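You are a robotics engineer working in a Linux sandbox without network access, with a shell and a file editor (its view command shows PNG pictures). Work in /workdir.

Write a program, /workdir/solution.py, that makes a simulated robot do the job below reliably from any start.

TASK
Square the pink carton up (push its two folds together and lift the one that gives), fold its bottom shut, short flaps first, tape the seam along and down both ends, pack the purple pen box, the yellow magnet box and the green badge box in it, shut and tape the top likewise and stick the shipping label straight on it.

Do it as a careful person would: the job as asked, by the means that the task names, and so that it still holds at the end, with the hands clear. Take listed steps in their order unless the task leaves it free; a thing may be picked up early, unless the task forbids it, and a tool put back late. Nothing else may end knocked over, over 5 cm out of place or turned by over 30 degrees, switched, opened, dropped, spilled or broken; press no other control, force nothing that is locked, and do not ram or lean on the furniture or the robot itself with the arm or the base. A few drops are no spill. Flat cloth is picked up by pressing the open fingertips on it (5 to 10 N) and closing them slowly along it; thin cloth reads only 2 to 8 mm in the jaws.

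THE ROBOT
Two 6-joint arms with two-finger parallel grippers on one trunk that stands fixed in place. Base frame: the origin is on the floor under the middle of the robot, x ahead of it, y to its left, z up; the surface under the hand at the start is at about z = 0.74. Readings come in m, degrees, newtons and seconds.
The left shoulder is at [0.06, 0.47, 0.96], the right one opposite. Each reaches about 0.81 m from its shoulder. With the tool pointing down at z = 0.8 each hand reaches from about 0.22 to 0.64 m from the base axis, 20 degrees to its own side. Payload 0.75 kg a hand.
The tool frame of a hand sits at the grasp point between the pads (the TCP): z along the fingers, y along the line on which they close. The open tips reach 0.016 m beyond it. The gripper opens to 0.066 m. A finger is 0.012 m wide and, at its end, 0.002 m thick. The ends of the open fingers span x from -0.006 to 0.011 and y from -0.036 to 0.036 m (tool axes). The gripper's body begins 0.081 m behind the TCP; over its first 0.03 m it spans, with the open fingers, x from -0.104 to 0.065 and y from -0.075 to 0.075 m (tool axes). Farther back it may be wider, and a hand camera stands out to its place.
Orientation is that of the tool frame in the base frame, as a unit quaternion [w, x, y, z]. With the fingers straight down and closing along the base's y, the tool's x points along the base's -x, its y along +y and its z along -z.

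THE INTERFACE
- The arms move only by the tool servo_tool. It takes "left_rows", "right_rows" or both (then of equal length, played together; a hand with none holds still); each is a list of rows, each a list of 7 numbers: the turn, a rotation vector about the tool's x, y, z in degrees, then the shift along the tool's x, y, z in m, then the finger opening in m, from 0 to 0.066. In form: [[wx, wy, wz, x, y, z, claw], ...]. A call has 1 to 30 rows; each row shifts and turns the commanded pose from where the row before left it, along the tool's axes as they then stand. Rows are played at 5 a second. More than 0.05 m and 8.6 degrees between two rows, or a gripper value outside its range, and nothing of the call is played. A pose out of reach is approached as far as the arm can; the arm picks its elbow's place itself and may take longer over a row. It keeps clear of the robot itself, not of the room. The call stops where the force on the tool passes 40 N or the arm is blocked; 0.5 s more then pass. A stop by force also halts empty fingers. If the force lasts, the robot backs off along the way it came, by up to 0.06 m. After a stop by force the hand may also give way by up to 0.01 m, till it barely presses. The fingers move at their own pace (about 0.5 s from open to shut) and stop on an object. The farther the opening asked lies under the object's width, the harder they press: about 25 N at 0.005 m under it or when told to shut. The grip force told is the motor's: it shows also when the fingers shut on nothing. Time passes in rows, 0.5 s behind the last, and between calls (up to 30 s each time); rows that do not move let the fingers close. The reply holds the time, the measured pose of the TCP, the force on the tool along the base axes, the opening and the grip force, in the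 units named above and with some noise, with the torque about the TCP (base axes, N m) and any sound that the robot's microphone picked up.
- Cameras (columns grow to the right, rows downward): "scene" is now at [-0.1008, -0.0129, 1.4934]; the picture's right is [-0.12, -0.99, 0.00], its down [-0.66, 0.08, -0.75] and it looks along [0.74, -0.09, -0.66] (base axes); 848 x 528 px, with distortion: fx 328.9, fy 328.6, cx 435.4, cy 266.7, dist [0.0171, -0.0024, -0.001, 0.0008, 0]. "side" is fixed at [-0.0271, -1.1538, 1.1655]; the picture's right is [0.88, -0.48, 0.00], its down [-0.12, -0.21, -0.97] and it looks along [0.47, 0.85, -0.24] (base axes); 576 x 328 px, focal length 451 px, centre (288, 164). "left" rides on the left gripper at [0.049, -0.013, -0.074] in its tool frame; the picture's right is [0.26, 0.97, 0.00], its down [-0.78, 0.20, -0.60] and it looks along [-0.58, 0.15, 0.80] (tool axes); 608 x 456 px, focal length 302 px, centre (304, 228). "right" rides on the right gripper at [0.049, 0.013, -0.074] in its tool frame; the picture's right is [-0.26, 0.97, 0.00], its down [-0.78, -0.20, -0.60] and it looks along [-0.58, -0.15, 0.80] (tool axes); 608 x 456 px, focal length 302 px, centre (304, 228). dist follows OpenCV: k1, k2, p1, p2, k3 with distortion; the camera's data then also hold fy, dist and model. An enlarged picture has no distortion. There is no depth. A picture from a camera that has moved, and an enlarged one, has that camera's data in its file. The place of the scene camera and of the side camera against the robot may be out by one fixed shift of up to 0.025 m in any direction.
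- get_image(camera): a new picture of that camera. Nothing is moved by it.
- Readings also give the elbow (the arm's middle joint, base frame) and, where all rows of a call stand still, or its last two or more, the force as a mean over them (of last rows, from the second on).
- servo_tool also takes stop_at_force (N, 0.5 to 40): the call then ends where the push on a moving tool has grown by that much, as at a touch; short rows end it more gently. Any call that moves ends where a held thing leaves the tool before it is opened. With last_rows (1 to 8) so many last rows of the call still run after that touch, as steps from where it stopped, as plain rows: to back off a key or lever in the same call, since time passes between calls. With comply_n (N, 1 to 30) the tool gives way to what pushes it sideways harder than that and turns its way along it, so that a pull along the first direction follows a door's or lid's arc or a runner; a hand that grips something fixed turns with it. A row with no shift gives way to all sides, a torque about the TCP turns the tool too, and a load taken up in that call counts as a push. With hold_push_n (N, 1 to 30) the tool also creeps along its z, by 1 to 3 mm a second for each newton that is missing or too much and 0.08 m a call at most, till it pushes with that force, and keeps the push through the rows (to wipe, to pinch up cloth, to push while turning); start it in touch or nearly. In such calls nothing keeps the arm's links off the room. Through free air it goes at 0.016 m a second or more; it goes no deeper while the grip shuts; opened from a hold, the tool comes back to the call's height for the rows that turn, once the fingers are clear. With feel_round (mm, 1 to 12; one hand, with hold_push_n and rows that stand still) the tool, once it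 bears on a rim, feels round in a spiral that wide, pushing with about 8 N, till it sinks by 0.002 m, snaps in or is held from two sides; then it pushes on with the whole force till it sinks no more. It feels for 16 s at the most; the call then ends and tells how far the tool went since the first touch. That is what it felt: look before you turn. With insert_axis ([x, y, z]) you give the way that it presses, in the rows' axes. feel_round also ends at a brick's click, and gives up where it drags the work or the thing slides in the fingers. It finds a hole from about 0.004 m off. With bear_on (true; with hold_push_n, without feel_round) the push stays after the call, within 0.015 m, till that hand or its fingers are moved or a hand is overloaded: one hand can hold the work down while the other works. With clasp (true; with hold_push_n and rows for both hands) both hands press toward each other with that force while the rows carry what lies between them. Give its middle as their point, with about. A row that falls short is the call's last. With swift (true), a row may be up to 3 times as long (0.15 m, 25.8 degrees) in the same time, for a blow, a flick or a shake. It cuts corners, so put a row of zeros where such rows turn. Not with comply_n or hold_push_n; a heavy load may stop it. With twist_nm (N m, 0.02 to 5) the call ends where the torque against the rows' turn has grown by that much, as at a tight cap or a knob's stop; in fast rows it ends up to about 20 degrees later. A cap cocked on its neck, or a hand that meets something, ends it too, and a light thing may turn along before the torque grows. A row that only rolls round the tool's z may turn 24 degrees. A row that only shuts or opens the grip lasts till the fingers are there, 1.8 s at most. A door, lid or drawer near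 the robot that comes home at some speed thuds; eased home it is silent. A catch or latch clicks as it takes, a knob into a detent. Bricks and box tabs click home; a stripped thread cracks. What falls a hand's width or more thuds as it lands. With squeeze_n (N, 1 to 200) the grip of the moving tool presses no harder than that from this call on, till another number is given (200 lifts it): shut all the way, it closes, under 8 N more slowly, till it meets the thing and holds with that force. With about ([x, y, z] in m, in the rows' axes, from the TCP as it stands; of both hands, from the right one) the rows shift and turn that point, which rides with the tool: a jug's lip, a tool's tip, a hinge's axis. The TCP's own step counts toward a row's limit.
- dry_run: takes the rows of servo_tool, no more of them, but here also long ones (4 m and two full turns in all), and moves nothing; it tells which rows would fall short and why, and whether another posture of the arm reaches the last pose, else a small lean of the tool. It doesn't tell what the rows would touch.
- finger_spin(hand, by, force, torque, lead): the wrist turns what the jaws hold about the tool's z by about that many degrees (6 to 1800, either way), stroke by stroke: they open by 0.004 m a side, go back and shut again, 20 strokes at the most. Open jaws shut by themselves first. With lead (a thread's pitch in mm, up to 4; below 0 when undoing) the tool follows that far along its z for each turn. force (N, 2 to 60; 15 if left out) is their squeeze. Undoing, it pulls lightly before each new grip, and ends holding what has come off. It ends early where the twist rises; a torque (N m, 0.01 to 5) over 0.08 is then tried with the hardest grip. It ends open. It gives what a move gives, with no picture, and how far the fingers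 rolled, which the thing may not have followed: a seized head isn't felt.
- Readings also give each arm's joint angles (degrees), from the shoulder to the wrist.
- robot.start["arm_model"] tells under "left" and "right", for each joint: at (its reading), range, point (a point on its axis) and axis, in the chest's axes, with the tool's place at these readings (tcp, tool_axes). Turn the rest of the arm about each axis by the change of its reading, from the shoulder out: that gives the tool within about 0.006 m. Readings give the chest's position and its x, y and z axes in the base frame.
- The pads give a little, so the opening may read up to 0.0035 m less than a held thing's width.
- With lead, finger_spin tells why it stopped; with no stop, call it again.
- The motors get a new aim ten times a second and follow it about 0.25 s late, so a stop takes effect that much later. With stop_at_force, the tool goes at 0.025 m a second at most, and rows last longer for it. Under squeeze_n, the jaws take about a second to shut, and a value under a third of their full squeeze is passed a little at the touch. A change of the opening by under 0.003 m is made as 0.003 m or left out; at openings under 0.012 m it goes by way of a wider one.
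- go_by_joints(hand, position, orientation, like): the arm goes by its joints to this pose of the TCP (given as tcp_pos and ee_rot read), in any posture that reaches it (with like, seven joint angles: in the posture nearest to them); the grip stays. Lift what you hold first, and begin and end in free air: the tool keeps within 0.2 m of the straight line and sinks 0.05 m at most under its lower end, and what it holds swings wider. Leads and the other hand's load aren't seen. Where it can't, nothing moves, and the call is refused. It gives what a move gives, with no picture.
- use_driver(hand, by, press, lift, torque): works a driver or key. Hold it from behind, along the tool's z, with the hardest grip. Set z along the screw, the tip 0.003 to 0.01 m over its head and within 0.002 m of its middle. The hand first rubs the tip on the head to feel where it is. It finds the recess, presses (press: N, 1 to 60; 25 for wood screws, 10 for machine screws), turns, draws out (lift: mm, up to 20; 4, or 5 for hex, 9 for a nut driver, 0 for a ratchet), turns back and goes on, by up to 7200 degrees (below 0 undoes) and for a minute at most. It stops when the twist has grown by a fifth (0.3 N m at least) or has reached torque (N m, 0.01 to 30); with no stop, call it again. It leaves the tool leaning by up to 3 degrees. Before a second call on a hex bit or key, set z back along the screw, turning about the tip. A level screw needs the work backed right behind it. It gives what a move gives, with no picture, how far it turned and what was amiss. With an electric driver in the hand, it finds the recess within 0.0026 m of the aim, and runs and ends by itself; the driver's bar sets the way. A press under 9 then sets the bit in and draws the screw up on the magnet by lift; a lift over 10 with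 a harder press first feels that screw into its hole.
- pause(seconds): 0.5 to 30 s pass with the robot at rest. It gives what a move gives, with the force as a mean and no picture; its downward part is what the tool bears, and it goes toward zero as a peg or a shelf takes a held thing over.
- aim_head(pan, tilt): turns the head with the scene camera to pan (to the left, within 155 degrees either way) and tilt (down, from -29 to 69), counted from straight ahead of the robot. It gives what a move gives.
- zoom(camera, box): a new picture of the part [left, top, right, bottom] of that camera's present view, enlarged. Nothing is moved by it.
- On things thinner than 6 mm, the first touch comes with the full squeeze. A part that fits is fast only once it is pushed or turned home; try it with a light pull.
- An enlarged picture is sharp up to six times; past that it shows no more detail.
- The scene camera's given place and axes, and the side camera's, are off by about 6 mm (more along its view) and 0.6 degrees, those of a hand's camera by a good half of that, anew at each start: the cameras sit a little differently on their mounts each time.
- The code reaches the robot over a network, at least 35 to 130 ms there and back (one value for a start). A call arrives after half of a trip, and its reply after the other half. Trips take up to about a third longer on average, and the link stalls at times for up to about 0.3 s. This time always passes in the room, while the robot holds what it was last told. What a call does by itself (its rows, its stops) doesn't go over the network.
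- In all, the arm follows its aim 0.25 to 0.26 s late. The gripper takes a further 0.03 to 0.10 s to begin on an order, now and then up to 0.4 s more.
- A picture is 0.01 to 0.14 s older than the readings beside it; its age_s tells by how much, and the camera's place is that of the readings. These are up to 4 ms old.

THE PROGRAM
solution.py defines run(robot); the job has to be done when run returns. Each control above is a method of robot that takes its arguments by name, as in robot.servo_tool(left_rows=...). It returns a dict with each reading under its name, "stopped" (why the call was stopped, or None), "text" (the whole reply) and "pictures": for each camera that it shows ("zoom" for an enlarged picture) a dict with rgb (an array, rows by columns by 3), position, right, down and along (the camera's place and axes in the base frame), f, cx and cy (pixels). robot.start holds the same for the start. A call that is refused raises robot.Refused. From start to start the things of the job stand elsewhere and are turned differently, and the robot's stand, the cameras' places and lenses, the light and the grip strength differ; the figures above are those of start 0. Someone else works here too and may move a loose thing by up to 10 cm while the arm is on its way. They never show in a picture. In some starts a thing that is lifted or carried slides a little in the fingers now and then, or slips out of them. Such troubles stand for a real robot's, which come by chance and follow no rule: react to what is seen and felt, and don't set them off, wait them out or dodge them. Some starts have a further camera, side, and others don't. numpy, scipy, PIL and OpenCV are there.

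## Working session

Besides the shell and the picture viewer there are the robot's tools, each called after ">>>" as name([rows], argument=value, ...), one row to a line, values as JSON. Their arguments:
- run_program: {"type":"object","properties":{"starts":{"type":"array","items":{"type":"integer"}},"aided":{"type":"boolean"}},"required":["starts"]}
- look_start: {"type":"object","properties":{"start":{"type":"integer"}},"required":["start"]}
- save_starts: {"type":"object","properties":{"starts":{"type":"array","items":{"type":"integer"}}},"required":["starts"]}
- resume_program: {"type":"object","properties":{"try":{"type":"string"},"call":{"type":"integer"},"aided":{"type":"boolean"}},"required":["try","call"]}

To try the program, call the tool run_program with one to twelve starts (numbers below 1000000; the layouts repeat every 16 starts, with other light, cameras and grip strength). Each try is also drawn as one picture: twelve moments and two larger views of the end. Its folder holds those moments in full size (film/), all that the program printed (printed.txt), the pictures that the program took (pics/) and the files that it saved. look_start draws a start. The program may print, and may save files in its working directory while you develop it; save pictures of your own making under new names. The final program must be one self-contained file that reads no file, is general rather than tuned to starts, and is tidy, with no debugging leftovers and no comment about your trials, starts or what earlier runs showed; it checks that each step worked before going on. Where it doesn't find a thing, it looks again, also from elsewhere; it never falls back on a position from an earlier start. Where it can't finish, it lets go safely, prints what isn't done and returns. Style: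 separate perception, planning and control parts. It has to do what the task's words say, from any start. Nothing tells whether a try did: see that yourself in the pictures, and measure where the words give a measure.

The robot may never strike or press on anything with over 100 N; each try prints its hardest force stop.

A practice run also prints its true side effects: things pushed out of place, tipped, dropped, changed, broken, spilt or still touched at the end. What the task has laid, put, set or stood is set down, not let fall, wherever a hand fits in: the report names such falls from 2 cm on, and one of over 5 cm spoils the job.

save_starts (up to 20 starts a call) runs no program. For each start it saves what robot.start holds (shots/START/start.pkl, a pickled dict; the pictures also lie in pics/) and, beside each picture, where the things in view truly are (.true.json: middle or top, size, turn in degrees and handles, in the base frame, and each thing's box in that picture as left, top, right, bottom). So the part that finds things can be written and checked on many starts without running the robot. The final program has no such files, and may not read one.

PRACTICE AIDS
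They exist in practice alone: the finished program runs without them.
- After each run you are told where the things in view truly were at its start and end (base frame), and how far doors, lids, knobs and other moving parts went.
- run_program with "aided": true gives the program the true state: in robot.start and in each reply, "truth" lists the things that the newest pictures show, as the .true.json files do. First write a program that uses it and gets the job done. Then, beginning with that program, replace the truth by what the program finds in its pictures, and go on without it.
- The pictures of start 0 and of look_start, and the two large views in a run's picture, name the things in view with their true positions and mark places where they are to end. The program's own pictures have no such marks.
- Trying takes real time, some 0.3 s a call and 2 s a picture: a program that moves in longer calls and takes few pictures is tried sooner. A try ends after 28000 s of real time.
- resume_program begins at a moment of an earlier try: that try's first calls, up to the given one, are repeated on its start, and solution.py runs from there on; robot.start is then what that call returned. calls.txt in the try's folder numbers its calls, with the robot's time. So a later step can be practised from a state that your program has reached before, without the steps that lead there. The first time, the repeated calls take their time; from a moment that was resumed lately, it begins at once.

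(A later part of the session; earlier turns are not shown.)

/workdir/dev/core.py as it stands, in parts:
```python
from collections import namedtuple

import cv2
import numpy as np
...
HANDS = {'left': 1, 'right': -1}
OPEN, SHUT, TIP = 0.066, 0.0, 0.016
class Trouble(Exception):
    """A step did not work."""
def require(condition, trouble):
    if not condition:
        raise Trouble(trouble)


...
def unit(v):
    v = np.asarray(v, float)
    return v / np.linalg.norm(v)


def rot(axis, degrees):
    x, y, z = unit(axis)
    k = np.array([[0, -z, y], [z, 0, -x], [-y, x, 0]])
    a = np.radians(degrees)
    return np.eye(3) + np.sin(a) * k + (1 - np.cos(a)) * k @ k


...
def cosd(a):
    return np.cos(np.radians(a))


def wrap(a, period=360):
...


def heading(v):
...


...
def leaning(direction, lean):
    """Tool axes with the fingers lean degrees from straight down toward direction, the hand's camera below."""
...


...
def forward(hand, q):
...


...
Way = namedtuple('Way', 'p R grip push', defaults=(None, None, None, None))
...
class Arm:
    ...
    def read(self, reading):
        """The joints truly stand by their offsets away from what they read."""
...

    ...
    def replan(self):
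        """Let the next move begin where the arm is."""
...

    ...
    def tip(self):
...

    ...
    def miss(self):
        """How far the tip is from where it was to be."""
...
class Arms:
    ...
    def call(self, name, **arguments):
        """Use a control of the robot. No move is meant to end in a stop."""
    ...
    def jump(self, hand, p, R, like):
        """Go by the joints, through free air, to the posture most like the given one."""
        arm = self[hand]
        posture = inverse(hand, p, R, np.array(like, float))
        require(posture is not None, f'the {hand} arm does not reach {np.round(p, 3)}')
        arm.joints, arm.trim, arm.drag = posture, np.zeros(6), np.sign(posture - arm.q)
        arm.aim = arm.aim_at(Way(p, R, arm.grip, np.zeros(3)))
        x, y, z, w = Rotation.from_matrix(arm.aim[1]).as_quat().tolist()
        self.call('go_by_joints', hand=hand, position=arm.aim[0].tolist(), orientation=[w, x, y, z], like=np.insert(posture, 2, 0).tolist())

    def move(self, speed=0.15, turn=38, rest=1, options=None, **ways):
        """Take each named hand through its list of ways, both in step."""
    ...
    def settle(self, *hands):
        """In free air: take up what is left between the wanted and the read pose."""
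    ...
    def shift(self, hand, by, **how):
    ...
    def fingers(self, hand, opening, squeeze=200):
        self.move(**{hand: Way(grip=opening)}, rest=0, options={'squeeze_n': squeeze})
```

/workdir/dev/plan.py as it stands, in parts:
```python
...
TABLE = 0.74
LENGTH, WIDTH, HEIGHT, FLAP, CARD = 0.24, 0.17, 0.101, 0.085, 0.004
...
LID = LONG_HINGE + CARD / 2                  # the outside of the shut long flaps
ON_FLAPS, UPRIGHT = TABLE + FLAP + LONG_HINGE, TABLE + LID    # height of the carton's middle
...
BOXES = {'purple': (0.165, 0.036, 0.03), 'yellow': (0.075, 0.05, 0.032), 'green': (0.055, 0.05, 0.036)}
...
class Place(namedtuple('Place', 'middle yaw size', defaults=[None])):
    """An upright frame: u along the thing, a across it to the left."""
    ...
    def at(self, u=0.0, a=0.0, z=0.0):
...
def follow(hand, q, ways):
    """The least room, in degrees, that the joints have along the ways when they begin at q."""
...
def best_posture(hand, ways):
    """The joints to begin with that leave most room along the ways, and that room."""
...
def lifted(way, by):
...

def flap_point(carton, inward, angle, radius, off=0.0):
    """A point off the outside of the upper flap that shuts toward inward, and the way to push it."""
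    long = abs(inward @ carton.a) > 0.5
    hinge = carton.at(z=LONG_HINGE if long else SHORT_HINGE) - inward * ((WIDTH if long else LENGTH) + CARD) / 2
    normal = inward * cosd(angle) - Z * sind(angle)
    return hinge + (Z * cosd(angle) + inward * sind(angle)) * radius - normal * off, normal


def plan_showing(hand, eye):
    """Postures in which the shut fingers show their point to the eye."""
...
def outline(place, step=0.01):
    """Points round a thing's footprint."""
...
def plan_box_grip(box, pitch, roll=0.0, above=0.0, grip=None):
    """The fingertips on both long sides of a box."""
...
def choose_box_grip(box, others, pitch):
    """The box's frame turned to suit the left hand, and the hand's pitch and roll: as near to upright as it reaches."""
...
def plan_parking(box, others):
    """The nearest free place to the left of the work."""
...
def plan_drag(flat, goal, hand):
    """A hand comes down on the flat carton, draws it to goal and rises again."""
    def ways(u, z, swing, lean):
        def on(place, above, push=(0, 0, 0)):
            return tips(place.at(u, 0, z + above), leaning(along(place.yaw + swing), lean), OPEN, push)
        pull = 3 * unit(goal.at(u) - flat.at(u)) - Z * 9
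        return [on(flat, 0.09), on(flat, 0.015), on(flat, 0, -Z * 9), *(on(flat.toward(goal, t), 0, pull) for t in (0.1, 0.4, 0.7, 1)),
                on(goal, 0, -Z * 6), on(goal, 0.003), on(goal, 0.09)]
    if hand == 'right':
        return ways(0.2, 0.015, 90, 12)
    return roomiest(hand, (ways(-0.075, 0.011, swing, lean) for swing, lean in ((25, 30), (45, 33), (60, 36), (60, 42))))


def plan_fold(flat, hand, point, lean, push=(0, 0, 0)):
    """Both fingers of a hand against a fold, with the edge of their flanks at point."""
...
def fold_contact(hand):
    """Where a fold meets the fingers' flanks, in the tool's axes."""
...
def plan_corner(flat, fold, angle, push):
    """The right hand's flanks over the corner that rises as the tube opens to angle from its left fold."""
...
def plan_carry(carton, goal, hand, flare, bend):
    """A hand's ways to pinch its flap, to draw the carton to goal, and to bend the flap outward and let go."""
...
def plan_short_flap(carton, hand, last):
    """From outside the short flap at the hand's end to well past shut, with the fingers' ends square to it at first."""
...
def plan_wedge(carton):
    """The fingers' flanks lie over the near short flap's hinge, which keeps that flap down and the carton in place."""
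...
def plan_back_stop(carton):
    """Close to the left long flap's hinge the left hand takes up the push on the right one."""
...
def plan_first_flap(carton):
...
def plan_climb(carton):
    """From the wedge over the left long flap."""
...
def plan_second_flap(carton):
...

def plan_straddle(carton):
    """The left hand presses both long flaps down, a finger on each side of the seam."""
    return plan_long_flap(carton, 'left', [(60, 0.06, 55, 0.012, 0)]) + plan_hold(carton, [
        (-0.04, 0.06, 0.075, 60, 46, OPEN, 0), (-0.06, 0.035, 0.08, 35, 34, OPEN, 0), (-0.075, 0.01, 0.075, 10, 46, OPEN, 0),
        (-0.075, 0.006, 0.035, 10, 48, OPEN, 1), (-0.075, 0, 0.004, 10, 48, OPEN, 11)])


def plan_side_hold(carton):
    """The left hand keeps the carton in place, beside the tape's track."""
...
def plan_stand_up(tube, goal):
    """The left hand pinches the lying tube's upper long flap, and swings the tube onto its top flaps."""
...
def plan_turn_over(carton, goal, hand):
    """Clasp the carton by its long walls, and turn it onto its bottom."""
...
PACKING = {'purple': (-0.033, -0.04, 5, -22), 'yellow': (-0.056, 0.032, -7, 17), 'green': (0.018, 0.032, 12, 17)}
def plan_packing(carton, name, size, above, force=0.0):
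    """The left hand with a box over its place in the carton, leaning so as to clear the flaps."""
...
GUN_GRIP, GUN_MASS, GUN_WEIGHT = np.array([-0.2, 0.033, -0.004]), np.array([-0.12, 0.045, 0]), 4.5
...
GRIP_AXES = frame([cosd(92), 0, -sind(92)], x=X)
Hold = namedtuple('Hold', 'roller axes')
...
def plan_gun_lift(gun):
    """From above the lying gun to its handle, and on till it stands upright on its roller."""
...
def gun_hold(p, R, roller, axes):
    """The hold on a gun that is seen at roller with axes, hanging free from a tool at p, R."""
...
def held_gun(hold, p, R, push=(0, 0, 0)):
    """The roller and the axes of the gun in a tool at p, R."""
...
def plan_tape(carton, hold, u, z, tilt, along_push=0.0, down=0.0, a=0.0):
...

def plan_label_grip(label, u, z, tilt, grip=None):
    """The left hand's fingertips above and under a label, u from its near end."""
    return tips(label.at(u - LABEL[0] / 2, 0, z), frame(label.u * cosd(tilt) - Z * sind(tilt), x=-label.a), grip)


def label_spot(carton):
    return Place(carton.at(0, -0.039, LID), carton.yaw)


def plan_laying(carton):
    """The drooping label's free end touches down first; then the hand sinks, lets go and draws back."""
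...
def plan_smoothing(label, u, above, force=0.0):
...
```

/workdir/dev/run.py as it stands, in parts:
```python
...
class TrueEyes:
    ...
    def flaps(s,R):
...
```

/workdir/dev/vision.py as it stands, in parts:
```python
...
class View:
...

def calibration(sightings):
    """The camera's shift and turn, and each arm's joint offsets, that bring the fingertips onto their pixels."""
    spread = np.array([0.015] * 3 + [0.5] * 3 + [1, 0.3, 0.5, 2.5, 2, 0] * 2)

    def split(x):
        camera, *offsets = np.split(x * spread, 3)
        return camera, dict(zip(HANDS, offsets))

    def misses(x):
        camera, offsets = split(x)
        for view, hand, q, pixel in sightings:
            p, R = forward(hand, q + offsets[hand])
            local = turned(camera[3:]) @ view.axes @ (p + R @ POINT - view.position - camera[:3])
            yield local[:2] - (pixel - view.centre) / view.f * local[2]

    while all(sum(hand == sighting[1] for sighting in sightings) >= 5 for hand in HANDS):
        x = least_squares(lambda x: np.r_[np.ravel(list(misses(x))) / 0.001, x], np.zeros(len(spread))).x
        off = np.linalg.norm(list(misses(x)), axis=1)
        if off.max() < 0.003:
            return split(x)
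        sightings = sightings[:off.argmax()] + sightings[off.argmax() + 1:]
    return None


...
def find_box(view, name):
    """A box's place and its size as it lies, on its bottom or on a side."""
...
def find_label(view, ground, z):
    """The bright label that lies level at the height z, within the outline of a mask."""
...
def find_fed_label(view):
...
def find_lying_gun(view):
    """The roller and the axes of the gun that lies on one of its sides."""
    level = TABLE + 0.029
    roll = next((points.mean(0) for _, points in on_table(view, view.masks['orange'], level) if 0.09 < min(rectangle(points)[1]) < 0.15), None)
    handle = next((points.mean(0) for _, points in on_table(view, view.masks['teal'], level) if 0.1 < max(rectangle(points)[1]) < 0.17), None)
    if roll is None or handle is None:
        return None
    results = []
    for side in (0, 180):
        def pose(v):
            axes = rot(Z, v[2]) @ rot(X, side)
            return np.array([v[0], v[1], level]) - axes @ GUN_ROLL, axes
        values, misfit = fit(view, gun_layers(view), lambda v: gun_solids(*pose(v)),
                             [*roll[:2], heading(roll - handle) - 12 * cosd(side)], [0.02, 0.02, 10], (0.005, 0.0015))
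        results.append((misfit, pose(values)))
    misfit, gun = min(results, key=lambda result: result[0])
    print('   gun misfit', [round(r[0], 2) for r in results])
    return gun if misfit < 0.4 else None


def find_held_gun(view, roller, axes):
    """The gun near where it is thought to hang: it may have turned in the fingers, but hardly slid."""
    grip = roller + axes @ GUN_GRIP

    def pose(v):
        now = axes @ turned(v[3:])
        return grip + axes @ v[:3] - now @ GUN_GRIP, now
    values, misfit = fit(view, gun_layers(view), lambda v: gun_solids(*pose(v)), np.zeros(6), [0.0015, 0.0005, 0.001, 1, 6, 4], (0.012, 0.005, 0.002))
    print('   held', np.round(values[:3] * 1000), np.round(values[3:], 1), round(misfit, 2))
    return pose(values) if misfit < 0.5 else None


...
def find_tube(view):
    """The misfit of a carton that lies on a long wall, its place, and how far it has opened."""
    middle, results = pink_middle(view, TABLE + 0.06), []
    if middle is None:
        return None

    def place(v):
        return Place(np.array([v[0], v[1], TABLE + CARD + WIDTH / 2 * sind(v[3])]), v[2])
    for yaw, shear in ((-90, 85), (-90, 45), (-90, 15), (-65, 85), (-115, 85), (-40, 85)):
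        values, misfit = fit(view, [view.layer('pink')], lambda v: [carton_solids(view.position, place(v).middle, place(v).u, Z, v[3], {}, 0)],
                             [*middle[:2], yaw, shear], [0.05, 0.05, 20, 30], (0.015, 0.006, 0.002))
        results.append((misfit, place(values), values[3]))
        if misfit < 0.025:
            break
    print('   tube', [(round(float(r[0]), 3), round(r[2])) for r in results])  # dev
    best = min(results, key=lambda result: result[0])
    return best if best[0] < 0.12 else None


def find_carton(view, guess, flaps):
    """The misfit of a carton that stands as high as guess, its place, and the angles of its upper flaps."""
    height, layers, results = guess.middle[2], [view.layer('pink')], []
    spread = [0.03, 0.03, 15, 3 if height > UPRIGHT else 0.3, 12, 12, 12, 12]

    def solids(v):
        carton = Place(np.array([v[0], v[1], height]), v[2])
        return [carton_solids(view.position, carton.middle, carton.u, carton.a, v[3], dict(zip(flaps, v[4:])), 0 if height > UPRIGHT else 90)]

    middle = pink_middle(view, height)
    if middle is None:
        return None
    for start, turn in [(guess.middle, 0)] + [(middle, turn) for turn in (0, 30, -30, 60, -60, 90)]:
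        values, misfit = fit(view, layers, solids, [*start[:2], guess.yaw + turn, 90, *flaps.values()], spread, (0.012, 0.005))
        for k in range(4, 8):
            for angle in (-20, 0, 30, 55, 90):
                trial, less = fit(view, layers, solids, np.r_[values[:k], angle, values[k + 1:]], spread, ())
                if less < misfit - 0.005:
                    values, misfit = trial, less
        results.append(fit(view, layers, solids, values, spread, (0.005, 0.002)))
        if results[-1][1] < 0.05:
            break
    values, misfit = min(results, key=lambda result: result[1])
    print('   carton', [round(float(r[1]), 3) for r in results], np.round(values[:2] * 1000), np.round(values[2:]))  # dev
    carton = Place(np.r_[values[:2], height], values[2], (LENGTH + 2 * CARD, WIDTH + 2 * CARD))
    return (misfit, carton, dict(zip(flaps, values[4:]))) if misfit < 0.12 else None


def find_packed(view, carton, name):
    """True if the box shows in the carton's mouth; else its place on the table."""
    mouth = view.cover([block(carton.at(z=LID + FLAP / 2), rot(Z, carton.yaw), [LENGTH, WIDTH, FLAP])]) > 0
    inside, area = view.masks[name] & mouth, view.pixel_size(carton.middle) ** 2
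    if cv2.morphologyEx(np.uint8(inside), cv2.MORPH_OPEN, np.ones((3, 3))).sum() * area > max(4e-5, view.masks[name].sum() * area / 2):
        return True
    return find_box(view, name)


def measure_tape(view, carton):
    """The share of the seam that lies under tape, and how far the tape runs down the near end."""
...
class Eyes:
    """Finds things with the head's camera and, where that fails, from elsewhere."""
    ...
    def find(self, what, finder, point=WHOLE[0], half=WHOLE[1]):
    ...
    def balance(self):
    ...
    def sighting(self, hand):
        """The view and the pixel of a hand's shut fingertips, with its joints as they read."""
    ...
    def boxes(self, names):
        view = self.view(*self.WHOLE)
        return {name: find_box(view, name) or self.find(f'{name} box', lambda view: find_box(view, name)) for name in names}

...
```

```bash
cd /workdir; mkdir -p old/pre && cp dev/*.py old/pre/; cat > dev/job.py <<'EOF'
from vision import *

# ------------------------------------------------------- control of the job

HOME = {hand: Way(np.array([0.33, 0.47 * s, 1.09]), leaning(X, 12), OPEN, np.zeros(3)) for hand, s in HANDS.items()}


def see(*tags): pass  # dev
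def part(plans, first, last=None):
    return {hand: ways[first:last] for hand, ways in plans.items()}


class Hands(Arms):
    """The moves that every step uses."""

    def enter(self, **ways):
        """Bring hands through free air to the first of their ways, in the posture that suits them all."""
        for hand, w in ways.items():
            posture, room = best_posture(hand, w)
            if room < 5: print('   room', hand, round(room))  # dev
            require(posture is not None, f'the {hand} arm does not reach its work')
            self.jump(hand, w[0].p, w[0].R, posture)
        self.move(**{hand: w[0] for hand, w in ways.items()})
        self.settle(*ways)

    def home(self, *hands):
        for hand in hands:
            self[hand].contact, self[hand].load = Z * TIP, []
            self.jump(hand, HOME[hand].p, HOME[hand].R, [0, 0, 90, 0, 70, 0])

    def bear(self, *hands):
        """Shift the hands' ways along their push to where they meet the work, so that the push is as planned."""
        arms = [self[hand] for hand in hands]
        before = arms[0].way.p
        for _ in range(3):
            past = np.clip(np.mean([arm.miss @ unit(arm.way.push) for arm in arms]), -0.012, 0.012)
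            print('   bear', hands, round(past * 1000))  # dev
            if abs(past) < 0.002:
                break
            self.move(**{arm.hand: Way(arm.way.p + unit(arm.way.push) * past) for arm in arms}, speed=0.05)
        return arms[0].way.p - before

    def withdraw(self, hand):
        """From wherever it is: let go, draw back and up, and go home."""
        arm = self[hand]
        arm.contact, arm.load = Z * TIP, []
        for back in (0.04, 0.02, 0):
            try:
                arm.replan()
                if arm.p[2] < 1.05:
                    self.fingers(hand, min(OPEN, arm.gap + 0.016))
                    self.move(**{hand: plan_retreat(hand, arm.q, back)}, speed=0.1)
                return self.home(hand)
            except Trouble as trouble:
                print(f'While the {hand} hand drew back: {trouble}')


class TapeGun:
    """Takes the tape gun in the right hand, runs it over the carton and lays it back."""

    POSTURE = [-11, 10, 105, -170, -60, -10]

    def __init__(self, hands, eyes):
        self.hands, self.eyes, self.arm = hands, eyes, hands['right']
        self.place = self.look()
        self.hold = self.track = None

    def look(self, *near):
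        roller, axes = self.eyes.find('tape gun', find_lying_gun, *near)
        return Place(roller, heading(axes[:, 0]))

    @property
    def held(self):
        return self.hold is not None and 0.015 < self.arm.gap < 0.03

    def take(self, carton):
        hands, near = self.hands, (self.place.at(-0.13, 0.03), 0.15)
        self.place = self.look(*near)
        down, up = plan_gun_lift(self.place)
        hands.jump('right', down[0].p, down[0].R, self.POSTURE)
        require(self.look(*near).near(self.place, 0.008, 3), 'the tape gun has moved')
        hands.move(right=down[:2])
        hands.settle('right')
        hands.move(right=down[2], speed=0.05)
        hands.fingers('right', SHUT)
        see('gun gripped', 'right')  # dev
        self.hold, self.track = Hold(GRIP_AXES.T @ -GUN_GRIP, GRIP_AXES.T), carton
        require(self.held, 'the fingers have missed the tape gun')
        hands.move(right=up[:-1], speed=0.1, turn=25, rest=0)
        self.arm.contact, self.arm.load = self.hold.roller, [(self.hold.roller + self.hold.axes @ GUN_MASS, -Z * GUN_WEIGHT)]
        hands.move(right=up[-1:] + plan_gun_approach(carton, self.hold))
        hands.settle('right')
        self.sight()

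    def sight(self):
        """See how the gun sits in the fingers."""
        roller, axes = held_gun(self.hold, self.arm.p, self.arm.R)
        seen = self.eyes.find('tape gun in the hand', lambda view: find_held_gun(view, roller, axes), roller + axes @ GUN_MASS, 0.16)
        self.hold = gun_hold(self.arm.p, self.arm.R, *seen)
        self.arm.contact = self.hold.roller
        see('gun sighted', self, roller, seen)  # dev

    def roll(self, *stances, **how):
        """Take the gun through stances along its track; gives what was heard."""
        self.hands.sounds = ''
        self.hands.move(right=[plan_tape(self.track, self.hold, *stance) for stance in stances], **{'speed': 0.035, **how})
        see('gun rolled', self, stances[-1])  # dev
        return self.hands.sounds

    def shift_track(self, by):
        self.track = self.track._replace(middle=self.track.middle + by)

    def up_far_end(self):
        """Begin the strip low on the far end, and take it round the edge onto the top."""
        for _ in range(4):
            self.roll((0.162, -0.045, -15), speed=0.06)
            self.hands.settle('right')
            if 'rip' in self.roll((0.136, -0.047, -15, -3.3), (0.136, -0.045, -15, -3.5), (0.136, -0.02, -14, -3.7, -1.5), speed=0.03):
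                break
            self.roll((0.162, -0.02, -15))
            self.shift_track(-self.track.u * 0.008)
        else:
            raise Trouble('the tape does not take on the far end')
        self.roll((0.136, 0.008, -10, -3, -1.5), (0.132, 0.032, -5, -1.5, -1), (0.108, 0.03, 5, -1), (0.097, 0.014, 12, -1, 1),
                  (0.097, 0.012, 15, -0.5, 6), speed=0.03)

    def along_top(self, *stretches):
        for u, tilt in stretches:
            self.shift_track(self.hands.bear('right'))
            require('snap' not in self.roll((u, 0.012, tilt, 0, 6)), 'the tape has snapped')

    def down_near_end(self):
        """Feel for the near edge, roll down the end and tip the blade onto the tape."""
        self.shift_track(self.hands.bear('right'))
        for u in np.arange(-0.11, -0.2, -0.012).round(3).tolist():
            self.roll((u, 0.012, 55, 0, 6))
            if self.arm.miss[2] < -0.006:
                break
        else:
            raise Trouble('the roller does not find the near edge')
        self.shift_track(self.track.u * (u + 0.127))
        self.roll((-0.137, -0.032, 56))
        self.hands.move(left=Way(push=self.hands['left'].way.push - self.track.u * 2.5))
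        for _ in range(6):
            if 'rip' in self.roll((-0.136, -0.032, 56, 3, 1), rest=2):
                break
            self.shift_track(unit(self.arm.way.push) * 0.005)
        else:
            raise Trouble('the tape does not take on the near end')
        heard = self.roll((-0.136, -0.061, 58, 4.2, 1.5), speed=0.03)
        for tilt in (48, 43, 38, 33, 28):
            if 'snap' not in heard:
                heard = self.roll((-0.136, -0.059, tilt, 3), turn=12)

    def put_back(self):
        """From anywhere on its track; the left hand leaves the carton once the gun is clear of it."""
        hands = self.hands
        down, up = plan_gun_lift(self.place)
        if self.arm.load:
            clear, back = plan_gun_return(self.track, self.hold, self.arm.tip)
            hands.move(right=clear, speed=0.08)
            hands.withdraw('left')
            hands.move(right=back + up[-1:])
            hands.move(right=up[-2], speed=0.05)
            self.arm.contact, self.arm.load = Z * TIP, []
            hands.move(right=up[-3::-1], speed=0.1, turn=25, rest=0)
        hands.move(right=down[2]._replace(grip=SHUT, push=-Z * 2), speed=0.1, turn=25)
        see('gun laid', 'right')  # dev
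        self.hold = None
        hands.fingers('right', 0.05)
        hands.move(right=down[1::-1], speed=0.1)
        hands.home('right')

    def is_in_place(self):
        return self.look(self.place.at(-0.13, 0.03), 0.15).near(self.place, 0.03, 12)

    def fetch(self):
        raise Trouble('the tape gun is out of its place')


class Job:
    """The steps of the job. Each looks at how things stand, acts, and looks again."""

    def __init__(self, robot):
        self.hands = Hands(robot)
        self.eyes = Eyes(self.hands)

    def steps(self):
        return [('look round', self.survey), ('make room', self.clear_table), ('square the carton up', self.stand_up),
                ('shut and tape its bottom', self.seal), ('turn it over', self.turn_over),
                *((f'pack the {name} box', partial(self.pack, name)) for name in BOXES),
                ('shut and tape its top', self.seal), ('stick the label on', self.stick_label)]

    def achieve(self, check, act, trouble, tries=4):
        """Act till the check finds that it has worked."""
        for _ in range(tries):
            if check():
                return
            try:
                act()
            except Trouble as setback:
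                print(f'Setback: {setback}')
                see('setback')  # dev
                self.withdraw()
        require(check(), trouble)

    def withdraw(self):
        for hand in ('right', 'left'):
            self.hands.withdraw(hand)

    # ---- getting ready

    def survey(self):
        eyes = self.eyes
        self.hands.home(*HANDS)
        eyes.balance()
        self.achieve(lambda: eyes.correction.any(), self.calibrate, 'the fingertips are not to be seen', 2)
        self.front = max(0.4, eyes.find("table's edge", find_table_edge) + 0.095)
        self.label = eyes.find('label', find_fed_label)
        self.gun = TapeGun(self.hands, eyes)
        print('   front', self.front, 'label', self.label, 'gun', self.gun.place)  # dev

    def calibrate(self):
        """Show the fingertips to the head's camera, and learn how the camera and the joints truly stand."""
        hands, sightings = self.hands, []
        for hand in HANDS:
            hands.fingers(hand, SHUT)
            for way in plan_showing(hand, self.eyes.overview['position']):
                hands.jump(hand, way.p, way.R, best_posture(hand, [way])[0])
                sightings += self.eyes.sighting(hand)
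            hands.home(hand)
        found = calibration(sightings)
        require(found is not None, 'the sightings of the fingertips do not agree')
        self.eyes.correction, offsets = found
        for hand, offset in offsets.items():
            hands[hand].offset = offset
            hands[hand].read(hands[hand].reading)
            hands[hand].replan()
        print('   calibration', len(sightings), self.eyes.correction, offsets)  # dev

    def obstacles(self, name):
        feeder = Place(self.label.at(0.012), self.label.yaw, (0.145, 0.12))
        return [box for other, box in self.boxes.items() if other != name] + [feeder]

    def pick(self, name, pitch, others, then=()):
        """Take a box in the left hand; gives the box's frame, and the hand's pitch and roll on it."""
        hands = self.hands
        box, pitch, roll = choose_box_grip(self.boxes[name], others, pitch)
        hands.enter(left=[plan_box_grip(box, pitch, roll, above, OPEN) for above in (0.09, 0, 0.09)] + list(then))
        hands.move(left=plan_box_grip(box, pitch, roll, 0.06))
        hands.settle('left')
        seen = self.eyes.find(f'{name} box', lambda view: find_box(view, name), box.middle, 0.16)
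        print('   box', name, box, 'again', np.round((seen.middle - box.middle) * 1000), round(wrap(seen.yaw - box.yaw, 90)), pitch, roll)  # dev
        require(seen.near(box, 0.012, 10, 90), f'the {name} box has moved')
        hands.move(left=plan_box_grip(box, pitch, roll, -0.002), speed=0.07)
        hands.fingers('left', SHUT, 12)
        see('box gripped', 'left')  # dev
        require(hands['left'].gap > box.size[1] - 0.008, f'the fingers have missed the {name} box')
        return box, pitch, roll

    def set_down(self, spot, pitch, roll, height):
        """Lift the box in the left hand to a height, and put it on the table."""
        hands = self.hands
        hands.shift('left', Z * (spot.middle[2] + height - hands['left'].tip[2]))
        hands.move(left=[plan_box_grip(spot, pitch, roll, above) for above in (height, 0.012)], turn=60)
        hands.move(left=plan_box_grip(spot, pitch, roll, -0.003), speed=0.04)
        hands.fingers('left', OPEN)
        hands.shift('left', Z * 0.09)
        hands.home('left')

    def clear_table(self):
        """Move the boxes out of the left hand's way."""
        def in_the_way():
            return [name for name, box in self.boxes.items() if outline(box)[:, 1].min() < 0.21]

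        def is_clear():
            self.boxes = self.eyes.boxes(BOXES)
            return not in_the_way()

        def park():
            name = max(in_the_way(), key=lambda name: self.boxes[name].middle[1])
            box, pitch, roll = self.pick(name, 0, self.obstacles(name))
            self.set_down(plan_parking(box, self.obstacles(name)), pitch, roll, 0.055)

        self.achieve(is_clear, park, 'the boxes are in the way', 9)

    # ---- squaring up

    def place_flat(self):
        hands, goal = self.hands, Place(np.array([self.front, -0.11, TABLE]), -90)

        def is_placed():
            self.flat = self.eyes.find('flat carton', find_flat_carton)
            print('   flat', self.flat)  # dev
            return self.flat.near(goal, 0.018, 5)

        def drag():
            plans = {hand: plan_drag(self.flat, goal, hand) for hand in HANDS}
            hands.enter(**plans)
            hands.move(**part(plans, 1, 3))
            hands.move(**part(plans, 3, -2), speed=0.06, turn=15)
            hands.move(**part(plans, -2))
            hands.home(*HANDS)

        self.achieve(is_placed, drag, 'the flat carton cannot be drawn into place')

    def pop(self, flat):
        """Push the two folds together, the right one upward, and rock the fingers till that fold gives."""
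        hands, u = self.hands, flat.u
        fold = flat.at(-(LENGTH + CARD) / 2, 0, 0.004)
        span = u * (LENGTH + WIDTH + CARD) + Z * 0.005

        def beside(off, above, left_push=(0, 0, 0), right_push=(0, 0, 0)):
            return {'left': plan_fold(flat, 'left', fold - u * off + Z * above, 10, left_push),
                    'right': plan_fold(flat, 'right', fold + span + u * off + Z * above, 10, right_push)}

        def press(tilt, force, more):
            hands.move(left=plan_fold(flat, 'left', fold, 23.6 + tilt + more, u * force - Z * 5),
                       right=plan_fold(flat, 'right', fold + rot(flat.a, -tilt) @ span, 17.4 - tilt + more, rot(flat.a, -tilt) @ u * -force),
                       speed=0.06, turn=15)
            see('pressed', flat, (tilt, force, more))  # dev
            return np.linalg.norm(hands['right'].tip - hands['left'].tip)

        hands.enter(left=[plan_fold(flat, 'left', fold - u * 0.02 + Z * z, lean) for z, lean in ((0.09, 20), (0, 10), (0, 47))],
                    right=[beside(0.02, z)['right'] for z in (0.09, 0)])
        hands.move(**beside(0.018, 0.015))
        hands.settle(*HANDS)
        hands.move(**beside(0.018, 0, -Z * 3, -Z), speed=0.05)
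        hands.move(**beside(0, 0, u * 6 - Z * 3, -u * 6), speed=0.04)
        shut = press(10, 6, -12)
        rocking = [(force, more * sign) for force, sign in ((9, 1), (10.5, -1), (12, 1)) for more in range(-9, 10, 3)]
        require(any(press(12, force, more) < shut - 0.011 for force, more in rocking), 'the fold does not give')

    def take_corner(self, flat, angle):
        """Put the hands to a tube that is partly open."""
        fold = flat.at(-(LENGTH + CARD) / 2, 0, 0.004)
        left, right = plan_fold(flat, 'left', fold, 38), plan_corner(flat, fold, angle, np.zeros(3))
        plans = {hand: [lifted(way, Z * above - flat.u * HANDS[hand] * 0.025) for above in (0.09, 0)]
                 for hand, way in (('left', left), ('right', right))}
        self.hands.enter(**plans)
        self.hands.move(**part(plans, 1), speed=0.08)
        self.hands.move(left=left, right=right, speed=0.04)

    def open_out(self, flat, first):
        """Lift the fold till the tube is square, and on beyond, so that it springs back no further than square."""
        hands, u = self.hands, flat.u
        fold, slide = flat.at(-(LENGTH + CARD) / 2, 0, 0.004), np.clip(flat.middle[1] + 0.17, 0, 0.08)
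        for angle in (angle for angle in (45, 60, 75, 92) if angle > first):
            share = min(1, (angle - first) / (80 - first))
            hands.move(left=plan_fold(flat, 'left', fold + u * slide * share, 38 + 9 * share, u * 5 - Z * 1.5),
                       right=plan_corner(flat, fold + u * slide * share, angle, -u * 3 - Z * angle / 30), speed=0.08, rest=0)
        fold = fold + u * ((hands['left'].tip - fold) @ u)
        hands.move(right=plan_corner(flat, fold, 94, -u * 2 - Z * 7), speed=0.06)
        see('square', 'left', 'right')  # dev
        hands.move(left=[lifted(hands['left'].way, by) for by in (-u * 0.04, -u * 0.12 + Z * 0.2)])
        hands.move(right=plan_corner(flat, fold, 106, -u - Z * 9), speed=0.05)
        hands.move(right=[plan_corner(flat, fold + u * 0.01, angle, -Z * 8) for angle in (120, 130, 138)], speed=0.06)
        see('overbent', 'right')  # dev
        hands.call('pause', seconds=4)
        hands.move(right=[lifted(plan_corner(flat, fold, angle, 0), (u + Z) * off)
                          for angle, off in ((130, 0.01), (115, 0.02), (100, 0.03), (85, 0.05))], speed=0.1)
        hands.home(*HANDS)

    def square(self):
        def is_square():
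            _, self.tube, self.opening = self.eyes.find('carton', find_tube)
            return self.opening > 72

        def push_and_lift():
            self.clear_table()
            if self.opening < 12:
                self.place_flat()
            else:
                self.flat = Place(np.r_[self.tube.at(-WIDTH / 2 * cosd(self.opening))[:2], TABLE], self.tube.yaw)
            for hand in HANDS:
                self.hands[hand].contact = fold_contact(hand)
            if self.opening < 12:
                self.pop(self.flat)
            else:
                self.take_corner(self.flat, self.opening)
            self.open_out(self.flat, max(25, self.opening))

        self.achieve(is_square, push_and_lift, 'the carton does not stay square', 6)

    def stand_up(self):
        """Square the carton, and stand it on its top flaps."""
        hands, goal = self.hands, self.side_place(ON_FLAPS)
        self.carton, self.flaps = None, {'left': 0, 'right': 0, 'near': 0, 'far': 0}

        def stands():
            self.carton = self.carton and self.eyes.find('carton', lambda view: find_standing(view, goal, self.flaps))
            return bool(self.carton)

        def swing():
            self.square()
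            ways = plan_stand_up(self.tube, goal)
            hands.enter(left=ways)
            hands.move(left=ways[1])
            hands.settle('left')
            hands.move(left=ways[2], speed=0.08)
            hands.fingers('left', SHUT, 15)
            see('flap pinched', 'left')  # dev
            require(hands['left'].gap > 0.0015, 'the fingers have missed the flap')
            self.carton = goal
            hands.move(left=ways[3:8], speed=0.1, turn=30)
            hands.move(left=ways[8], speed=0.03)
            see('stood', 'left')  # dev
            hands.fingers('left', 0.04)
            hands.move(left=ways[9:], speed=0.1)
            hands.home('left')

        self.achieve(stands, swing, 'the carton does not stand')

    # ---- shutting and taping

    def look(self, **flaps):
        """Find the carton and its flaps, which are thought to stand at the given angles."""
        self.carton, self.flaps = self.eyes.carton(self.carton, {**self.flaps, **flaps})
        return self.carton

    def side_place(self, height):
        return Place(np.array([self.front + 0.01, -0.055, height]), -72)

    def bring(self, goal, spread=False):
        """Pinch both long flaps, draw the carton to goal and, if asked, bend those flaps outward."""
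        hands, spreading = self.hands, [spread]

        def carry():
            plans = {hand: plan_carry(self.carton, goal, hand, float(np.clip(-self.flaps[hand], -10, 35)), spreading[0]) for hand in HANDS}
            take, draw, bend, leave = ({hand: plans[hand][k] for hand in HANDS} for k in range(4))
            hands.enter(**{hand: sum(plans[hand], []) for hand in HANDS})
            hands.move(**take, speed=0.08)
            hands.move(**{hand: Way(grip=SHUT) for hand in HANDS}, rest=5, options={'squeeze_n': 12})
            see('flaps pinched', 'left', 'right')  # dev
            require(all(hands[hand].gap > 0.0015 for hand in HANDS), 'the fingers have missed a flap')
            hands.move(**draw, speed=0.08, turn=25)
            self.carton = goal
            hands.move(**{hand: Way(grip=0.03) for hand in HANDS}, options={'squeeze_n': 200})
            if spreading[0]:
                hands.move(**bend, speed=0.06, rest=8)
                self.flaps.update(left=-15, right=-15)
                spreading[0] = False
            hands.move(**leave, speed=0.08)
            hands.home(*HANDS)

        self.achieve(lambda: self.look().near(goal, 0.02, 7) and not spreading[0], carry, 'the carton cannot be drawn into place')

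    def shut_short_flaps(self):
        """Fold both well past shut and hold them there, so that they spring back no further than shut."""
        hands, empty = self.hands, self.carton.middle[2] > UPRIGHT
        self.bring(self.side_place(self.carton.middle[2]), empty or max(self.flaps['left'], self.flaps['right']) > -4)
        ways = {'left': plan_short_flap(self.carton, 'left', 148 if empty else 138), 'right': plan_short_flap(self.carton, 'right', 148)}
        hands.enter(**{hand: [lifted(w[0], Z * 0.04)] + w for hand, w in ways.items()})
        hands.move(**ways, speed=0.06, turn=30)
        see('short flaps', 'left', 'right')  # dev
        hands.call('pause', seconds=25)
        hands.move(**{hand: [lifted(w[5], Z * 0.005), lifted(w[4], Z * 0.02), lifted(w[4], Z * 0.11)] for hand, w in ways.items()}, speed=0.08)
        hands.home(*HANDS)
        self.look(near=85, far=85)
        require(min(self.flaps['near'], self.flaps['far']) > 55, 'a short flap has stayed open')

    def shut_long_flaps(self):
        """One after the other; in the end the left hand holds both down."""
        hands, carton, empty = self.hands, self.carton, self.carton.middle[2] > UPRIGHT
        plans = {'left': plan_back_stop(carton) if empty else plan_wedge(carton), 'right': plan_first_flap(carton)}
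        hands.enter(right=plans['right'], left=plans['left'] + ([] if empty else plan_climb(carton)) + plan_second_flap(carton) + plan_straddle(carton))
        hands.move(**part(plans, 1, 3), speed=0.06)
        hands.move(**part(plans, 3), speed=0.06)
        see('first flap', 'left', 'right')  # dev
        require(np.linalg.norm(hands['right'].miss) < 0.025, 'the right flap has jammed')
        carton, held = self.look(right=90), hands['right'].way
        hands.move(left=plans['left'][1] if empty else plan_climb(carton))
        hands.move(left=plan_second_flap(carton), right=[held._replace(push=held.push + carton.a * brace) for brace in (0, 1.5, 3.5, 2, 0)], speed=0.05)
        see('second flap', 'left', 'right')  # dev
        require(np.linalg.norm(hands['left'].miss) < 0.025, 'the left flap has jammed')
        hands.call('pause', seconds=5)
        straddle = plan_straddle(self.look(left=90))
        hands.move(left=straddle[:-2], speed=0.1)
        hands.settle('left')
        hands.move(left=straddle[-2:], speed=0.05)
        hands.move(right=[lifted(held, Z * 0.01), lifted(held, Z * 0.1 - carton.a * 0.06)])
        hands.home('right')
        see('straddle', 'left')  # dev
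        self.look()
        require(min(self.flaps['left'], self.flaps['right']) > 65, 'a long flap has sprung open')

    def tape(self):
        hands, gun, carton = self.hands, self.gun, self.carton
        try:
            gun.take(carton)
            gun.up_far_end()
            gun.along_top((0.04, 25))
            beside = plan_side_hold(carton)
            hands.move(left=beside[:-1], speed=0.12)
            hands.move(left=beside[-1], speed=0.05)
            gun.along_top((-0.03, 38), (-0.09, 54))
            gun.down_near_end()
        finally:
            if gun.held:
                gun.put_back()

    def seal(self):
        """Shut the flaps that point up, the short ones first, and tape the seam."""
        def is_sealed():
            self.achieve(self.gun.is_in_place, self.gun.fetch, 'the tape gun cannot be put back')
            self.look()
            seam, leg = measure_tape(self.eyes.view(self.carton.middle, 0.18), self.carton)
            print('   tape', seam, leg)  # dev
            return min(self.flaps['left'], self.flaps['right']) > 75 and seam > 0.95 and leg > 0.03

        def shut_and_tape():
            if max(self.flaps['left'], self.flaps['right']) < 25:
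                self.shut_short_flaps()
                see('mark', 'short')  # dev
                self.bring(Place(np.array([self.front, -0.105, self.carton.middle[2]]), -23))
                see('mark', 'work')  # dev
            self.shut_long_flaps()
            see('mark', 'long')  # dev
            self.tape()

        self.achieve(is_sealed, shut_and_tape, 'the seam is not taped', 5)

    # ---- packing and labelling

    def turn_over(self):
        hands, goal = self.hands, Place(np.array([self.front - 0.015, 0, UPRIGHT]), -20)

        def is_upright():
            return self.eyes.find('carton', lambda view: find_upright(view, self.carton))

        def clasp_and_turn():
            self.clear_table()
            plans = {hand: plan_turn_over(self.look(), goal, hand) for hand in HANDS}
            hands.enter(**plans)
            hands.move(**part(plans, 1, 2))
            hands.settle(*HANDS)
            hands.move(**part(plans, 2, 3), speed=0.04)
            hands.bear(*HANDS)
            see('clasped', 'left', 'right')  # dev
            hands.move(**part(plans, 3, -3), speed=0.08, turn=30)
            hands.move(**part(plans, -3, -2), speed=0.03)
            see('turned', 'left', 'right')  # dev
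            hands.move(**part(plans, -2), speed=0.1)
            hands.home(*HANDS)

        self.achieve(is_upright, clasp_and_turn, 'the carton cannot be turned over', 3)
        self.carton, self.flaps = goal, dict.fromkeys(self.flaps, 0)
        self.bring(goal._replace(middle=goal.middle + Y * 0.015), True)

    def pack(self, name):
        hands = self.hands

        def is_packed():
            carton = self.look()
            self.boxes[name] = self.eyes.find(f'{name} box', lambda view: find_packed(view, carton, name))
            return self.boxes[name] is True

        def put_in():
            carton, size = self.carton, self.boxes[name].size
            ways = [plan_packing(carton, name, size, above) for above in (0.21, 0.11, 0.07, 0.02)]
            box, pitch, roll = self.pick(name, PACKING[name][2], self.obstacles(name) + [carton], ways)
            width = hands['left'].gap
            try:
                hands.move(left=[plan_box_grip(box, pitch, roll, 0.21)] + ways[:2], turn=50)
                hands.settle('left')
                hands.move(left=ways[2:] + [plan_packing(carton, name, size, -0.002, 1.5)], speed=0.06)
                see('box in', 'left')  # dev
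                require(hands['left'].miss[2] < 0.012, f'the {name} box does not go down')
            except Trouble:
                if hands['left'].gap > width - 0.008:
                    self.set_down(box, pitch, roll, 0.21)
                raise
            hands.fingers('left', min(OPEN, width + 0.014))
            hands.move(left=ways[::-1], speed=0.1)
            hands.home('left')

        self.achieve(is_packed, put_in, f'the {name} box is not in the carton', 6)
        del self.boxes[name]

    def stick_label(self):
        hands = self.hands

        def is_stuck():
            top = self.look().middle[2] + LID
            view = self.eyes.view(self.carton.middle, 0.18)
            self.stuck = find_label(view, view.masks['pink'], top)
            print('   label on carton', self.stuck, self.carton)  # dev
            return self.stuck is not None

        def press(spot, *us):
            for u in us:
                hands.move(right=[plan_smoothing(spot, u, *step) for step in ((0.018,), (0, 6), (0, 6))], speed=0.06)
                if u != 0:
                    hands.move(right=plan_smoothing(spot, u, 0.018), rest=0)

        def peel_and_lay():
            label = self.eyes.find('label', find_fed_label, self.label.at(0.012), 0.13)
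            (take, peel), lay, spot = plan_peeling(label), plan_laying(self.carton), label_spot(self.carton)
            hands.enter(left=take + peel + lay)
            hands.move(left=take[1])
            hands.settle('left')
            hands.move(left=take[2], speed=0.04)
            hands.fingers('left', SHUT)
            see('label pinched', 'left')  # dev
            hands.move(left=peel, speed=0.05)
            require(find_fed_label(self.eyes.view(label.at(0.012), 0.13)) is None, 'the label has stayed on its feeder')
            hands.move(left=lay[:2])
            hands.settle('left')
            see('label over', 'left')  # dev
            hands.move(left=lay[2:5], speed=0.03)
            hands.enter(right=[plan_smoothing(spot, 0.04, 0.08), plan_smoothing(spot, -0.04, 0)])
            press(spot, 0.04, 0)
            hands.move(left=lay[5], rest=3)
            hands.move(left=lay[6], speed=0.04)
            hands.move(left=lay[7])
            hands.home('left')
            hands.move(right=plan_smoothing(spot, 0, 0.018), rest=0)
            press(spot, -0.04)
            hands.move(right=plan_smoothing(spot, -0.04, 0.1))
            hands.home('right')

        self.achieve(is_stuck, peel_and_lay, 'the label is not on the carton', 3)
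        require(abs(wrap(self.stuck.yaw - self.carton.yaw, 180)) < 6, 'the label is askew')


def run(robot):
    job = Job(robot)
    steps = job.steps()
    for k, (_, step) in enumerate(steps):
        try:
            step()
        except Trouble as trouble:
            job.withdraw()
            print(f'Stopped: {trouble}. Not done: ' + '; '.join(name for name, _ in steps[k:]) + '.')
            return
    print('The carton is packed, taped and labelled.')
EOF
python3 - <<'EOF'
import re
p='/workdir/dev/plan.py'; s=open(p).read()
s=s.replace('''def flap_point(carton''','''def plan_retreat(hand, q, back):
    """Back along the fingers, and then up as far as is needed to clear the carton and the arm reaches."""
    p, R = forward(hand, q)
    ways = [Way(p, R)]
    for point in [p - R @ Z * back + Z * 0.01] + [np.r_[(p - R @ Z * back)[:2], z] for z in np.arange(p[2] + 0.06, 1.09, 0.04)]:
        if follow(hand, q, ways + [Way(point, R)]) > 1:
            ways.append(Way(point, R))
    return ways


def flap_point(carton''',1)
s=s.replace('''def plan_label_grip(''','''def plan_gun_approach(carton, hold):
    """Low over the table, round the carton's corner to its far end."""
    low = TABLE + 0.06 - carton.at(z=LID)[2]
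    return [plan_tape(carton, hold, 0.19, low, tilt, a=a) for a, tilt in ((-0.2, 30), (-0.13, 0))] + [plan_tape(carton, hold, 0.19, -0.045, -15, a=-0.13)]


def plan_gun_return(carton, hold, roller):
    """The gun's ways to get clear of the carton, and those toward its place."""
    u, a, z = np.array([carton.u, carton.a, Z]) @ (roller - carton.at(z=LID))
    beside = plan_tape(carton, hold, 0.19, TABLE + 0.06 - carton.at(z=LID)[2], 30, a=-0.2)
    if u > LENGTH / 2 or a < -WIDTH / 2:
        return [plan_tape(carton, hold, 0.19, z, -5, a=min(a, side)) for side in (0, -0.13)], [beside]
    past = [plan_tape(carton, hold, 0.14, 0.04, 30, a=-0.15), beside]
    if u > -0.1:
        return [plan_tape(carton, hold, u, 0.05, np.interp(u, (-0.09, 0.1), (45, 12)))], past
    over = plan_tape(carton, hold, -0.05, 0.06, 25)
    return ([plan_tape(carton, hold, *stance) for stance in ((-0.155, z, 42), (-0.18, max(z, -0.02), 42), (-0.18, 0.05, 35))],
            [over._replace(R=rot(carton.u, 16) @ over.R)] + past)


def plan_label_grip(''',1)
s=s.replace('''def label_spot(''','''def plan_peeling(label):
    """The ways to the end of the label that stands out from its feeder, and those that lift it off."""
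    return ([plan_label_grip(label, u, z, 18, 0.03) for u, z in ((-0.04, 0.08), (-0.03, 0), (0.012, 0))],
            [plan_label_grip(label, u, z, 18) for u, z in ((0.012, 0.03), (0, 0.08), (-0.06, 0.14))])


def label_spot(''',1)
open(p,'w').write(s)
p='/workdir/dev/vision.py'; s=open(p).read()
s=s.replace("for r in results])\n    return gun","for r in results])  # dev\n    return gun")
s=s.replace("round(misfit, 2))\n","round(misfit, 2))  # dev\n")
s=s.replace("[*start[:2], guess.yaw + turn, 90,","[*start[:2], wrap(guess.yaw + turn + 45, 180) - 45, 90,")
s=s.replace('''def find_packed(''','''def find_standing(view, guess, flaps):
    """The place of a carton that stands on its flaps; False if it is lying."""
    standing, lying = find_carton(view, guess, flaps), find_tube(view)
    if standing and (not lying or standing[0] < lying[0]):
        return standing[1]
    return False if lying else None


def find_upright(view, guess):
    """Whether the carton's taped end is down."""
    found = find_carton(view, guess, dict.fromkeys(('left', 'right', 'near', 'far'), 90))
    return not (found and measure_tape(view, found[1])[0] > 0.5)


def find_packed(''',1)
open(p,'w').write(s)
p='/workdir/dev/core.py'; s=open(p).read()
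s=s.replace("from collections import namedtuple\n","from collections import namedtuple\nfrom functools import partial\n")
open(p,'w').write(s)
EOF
sed -n 1,60p dev/geo.py | cut -c1-200; cat tmp/t54.py | head -40
```

```text
from kin import *
def boxpts(lo,hi,step=0.012):
    ax=[np.linspace(a,b,max(2,int(np.ceil((b-a)/step))+1)) for a,b in zip(lo,hi)]
    G=np.stack(np.meshgrid(*ax,indexing='ij'),-1).reshape(-1,3)
    return G[(np.isclose(G,lo)|np.isclose(G,hi)).any(1)]
_cache={}
def handparts(h,gap):
    key=(h,round(gap,3))
    if key in _cache: return _cache[key]
    parts={}
    # z, x lo, x hi, inner y, outer y (from the tip's inner face)
    prof=np.array([[0.016,-0.004,0.009,0,0.002],[0,-0.011,0.014,0.002,0.010],[-0.02,-0.02,0.021,0.004,0.020],[-0.036,-0.028,0.027,0.006,0.026],[-0.052,-0.028,0.027,0.008,0.028],[-0.058,-0.021,0.021,0.
    F=[]
    for z in np.linspace(0.016,-0.072,15):
        a=[np.interp(-z,-prof[:,0],prof[:,k]) for k in range(1,5)]
        for s in (-1,1):
            for x in np.linspace(a[0],a[1],4):
                for y in a[2:]: F.append([x,s*(gap/2+y),z])
    F=np.array(F); parts['tip']=F[F[:,2]>-0.001]; parts['finger']=F[F[:,2]<=-0.001]
    parts['rail']=np.vstack([boxpts([-0.022,-0.076,-0.10],[0.022,0.076,-0.072]),boxpts([-0.038,-0.035,-0.10],[0.034,0.035,-0.085])])
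    yc=-0.013*SIDE[h]
    parts['cam']=boxpts([0.04,yc-0.013,-0.088],[0.065,yc+0.013,-0.063])
    D=boxpts([-0.021,-0.022,-0.012],[0.021,0.022,0.012])@rot(Y,30).T+[-0.086,0,-0.111]
    parts['d405']=np.vstack([D,boxpts([-0.075,-0.012,-0.135],[-0.04,0.012,-0.115])])
    parts['motor']=np.vstack([boxpts([-0.042,-0.02,-0.135],[0.02,0.02,-0.10]),boxpts([-0.035,-0.035,-0.215],[0.035,0.035,-0.135],0.02)])
    _cache[key]=parts; return parts
def armpts(h,p,R,gap,near=None):
    out={k:p+v@R.T for k,v in handparts(h,gap).items()}
    q=ik(h,p,R,near)
    if q is not None:
        _,_,e,w=fk(h,q); d=unit(e-w); a=unit(np.cross(d,Z+1e-3)); c=np.cross(d,a)
        ring=np.array([a*np.cos(t)+c*np.sin(t) for t in np.arange(8)*np.pi/4])
        out['forearm']=np.vstack([w+d*s+ring*(0.038 if s<0.11 else 0.025) for s in np.arange(0,0.3,0.025)])
    return out,q
class Box:
    def __init__(s,c,R,size): s.c=np.array(c,float); s.R=R if np.ndim(R) else rot(Z,R); s.h=np.array(size,float)/2
    def dist(s,P):
        d=np.abs((P-s.c)@s.R)-s.h
        return np.linalg.norm(np.maximum(d,0),axis=1)+np.minimum(d.max(1),0)
    def pts(s,step=0.012): return s.c+boxpts(-s.h,s.h,step)@s.R.T
    def moved(s,p,R): return Box(p+R@s.c,R@s.R,s.h*2)
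class Cyl:
    def __init__(s,c,R,r,hh): s.c=np.array(c,float); s.R=R; s.r=r; s.hh=hh
    def dist(s,P):
        L=(P-s.c)@s.R; d=np.stack([np.hypot(L[:,0],L[:,1])-s.r,np.abs(L[:,2])-s.hh],1)
        return np.linalg.norm(np.maximum(d,0),axis=1)+np.minimum(d.max(1),0)
    def pts(s,step=0.012):
        return s.c+np.array([[s.r*np.cos(t),s.r*np.sin(t),z] for t in np.linspace(0,2*np.pi,max(10,int(6.3*s.r/step)),endpoint=False) for z in np.linspace(-s.hh,s.hh,5)])@s.R.T
    def moved(s,p,R): return Cyl(p+R@s.c,R@s.R,s.r,s.hh)
I3=np.eye(3)
GUN={'roller':Cyl([0,0,0],I3,0.012,0.026),'roll':Cyl([-0.107,0.0615,0],I3,0.054,0.025),'handle':Box([-0.235,0.033,0],I3,[0.12,0.024,0.038]),
     'blade':Box([-0.015,0.019,0],I3,[0.004,0.014,0.05]),'plate':Box([-0.10,0.035,-0.028],I3,[0.19,0.05,0.003])}
GUN_P,GUN_R=np.array([0.642,-0.541,0.769]),rot(Z,10)
def gun_at(p,R): return {k:v.moved(p,R) for k,v in GUN.items()}
def room(tr=None):
    o={'table':Box([0.62,-0.1,0.69],I3,[0.7,1.6,0.1]),'card':Box([0.871,-0.289,0.873],rot(Z,-8)@rot(Y,27),[0.005,0.42,0.3])}
    o.update(gun_at(GUN_P,GUN_R))
    for n,t in (tr or {}).items():
        if n.endswith(' box'): o[n]=Box(t['centre'],t['yaw'],t['size'])
        if n=='shipping label':
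from t50 import *
np.set_printoptions(precision=1,suppress=True,linewidth=220)
KEEP={'left':[0,2,4,5,6,8,10,12,13],'right':[1,2,3,5,6,8,9,10,12]}
import geo
for s in (20,23,26,28):
    D,_=load(s); T={d['tag']:d for d in D}; white=table_white(T['table']['pic']); S=[]
    for d in D:
        if not d['tag'].startswith('tip'): continue
        h=d['tag'].split('_')[1]; P,R,q=d['arms'][h][:3]
        if int(d['tag'][-2:]) not in KEEP[h]: continue
        v=View(d['pic'],white); px=find_fingertips(v,P,R)
        if px is not None: S.append((v,h,q,px))
    t=time.time(); cam,off=calibration(S); print(s,len(S),cam[:3]*1000,cam[3:],off['left'],off['right'],'%.1fs'%(time.time()-t))
    pickle.dump((white,cam,off),open(f'/workdir/runs/100_start{s}/cal.pkl','wb'))
    tr={}
    for d in D[:5]: tr.update(d['truth'])
    th=lambda w:[t for n,t in tr.items() if w in n][0]
    for tag in ('table','boxes'):
        v=View(T[tag]['pic'],white,cam)
        for name in BOXES:
            t=time.time(); b=find_box(v,name); print('  ',tag,name,None if b is None else ((b.middle-th(name)['centre'])*1000,round(wrap(b.yaw-th(name)['yaw'],180),1),b.size),'%.1fs'%(time.time()-t))
        l=find_fed_label(v); print('   label',None if l is None else ((l.middle-th('label')['centre'])*1000,round(wrap(l.yaw-th('shipping')['yaw']-90,180),1)))
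    print('   edge',find_table_edge(View(T['table']['pic'],white,cam)))
    for tag in ('table','flat'):
        f=find_flat_carton(View(T[tag]['pic'],white,cam)); c=tr['pink carton']; print('   flat',None if f is None else ((f.middle-c['centre'])*1000,round(f.yaw-c['yaw'],1)))
    for tag in ('table','gunlying'):
        g=find_lying_gun(View(T[tag]['pic'],white,cam)); P,R=geo.gunpose(th('gun')); print('   gun',None if g is None else ((g[0]-P)*1000,rotvec(g[1]@R.T)))
```

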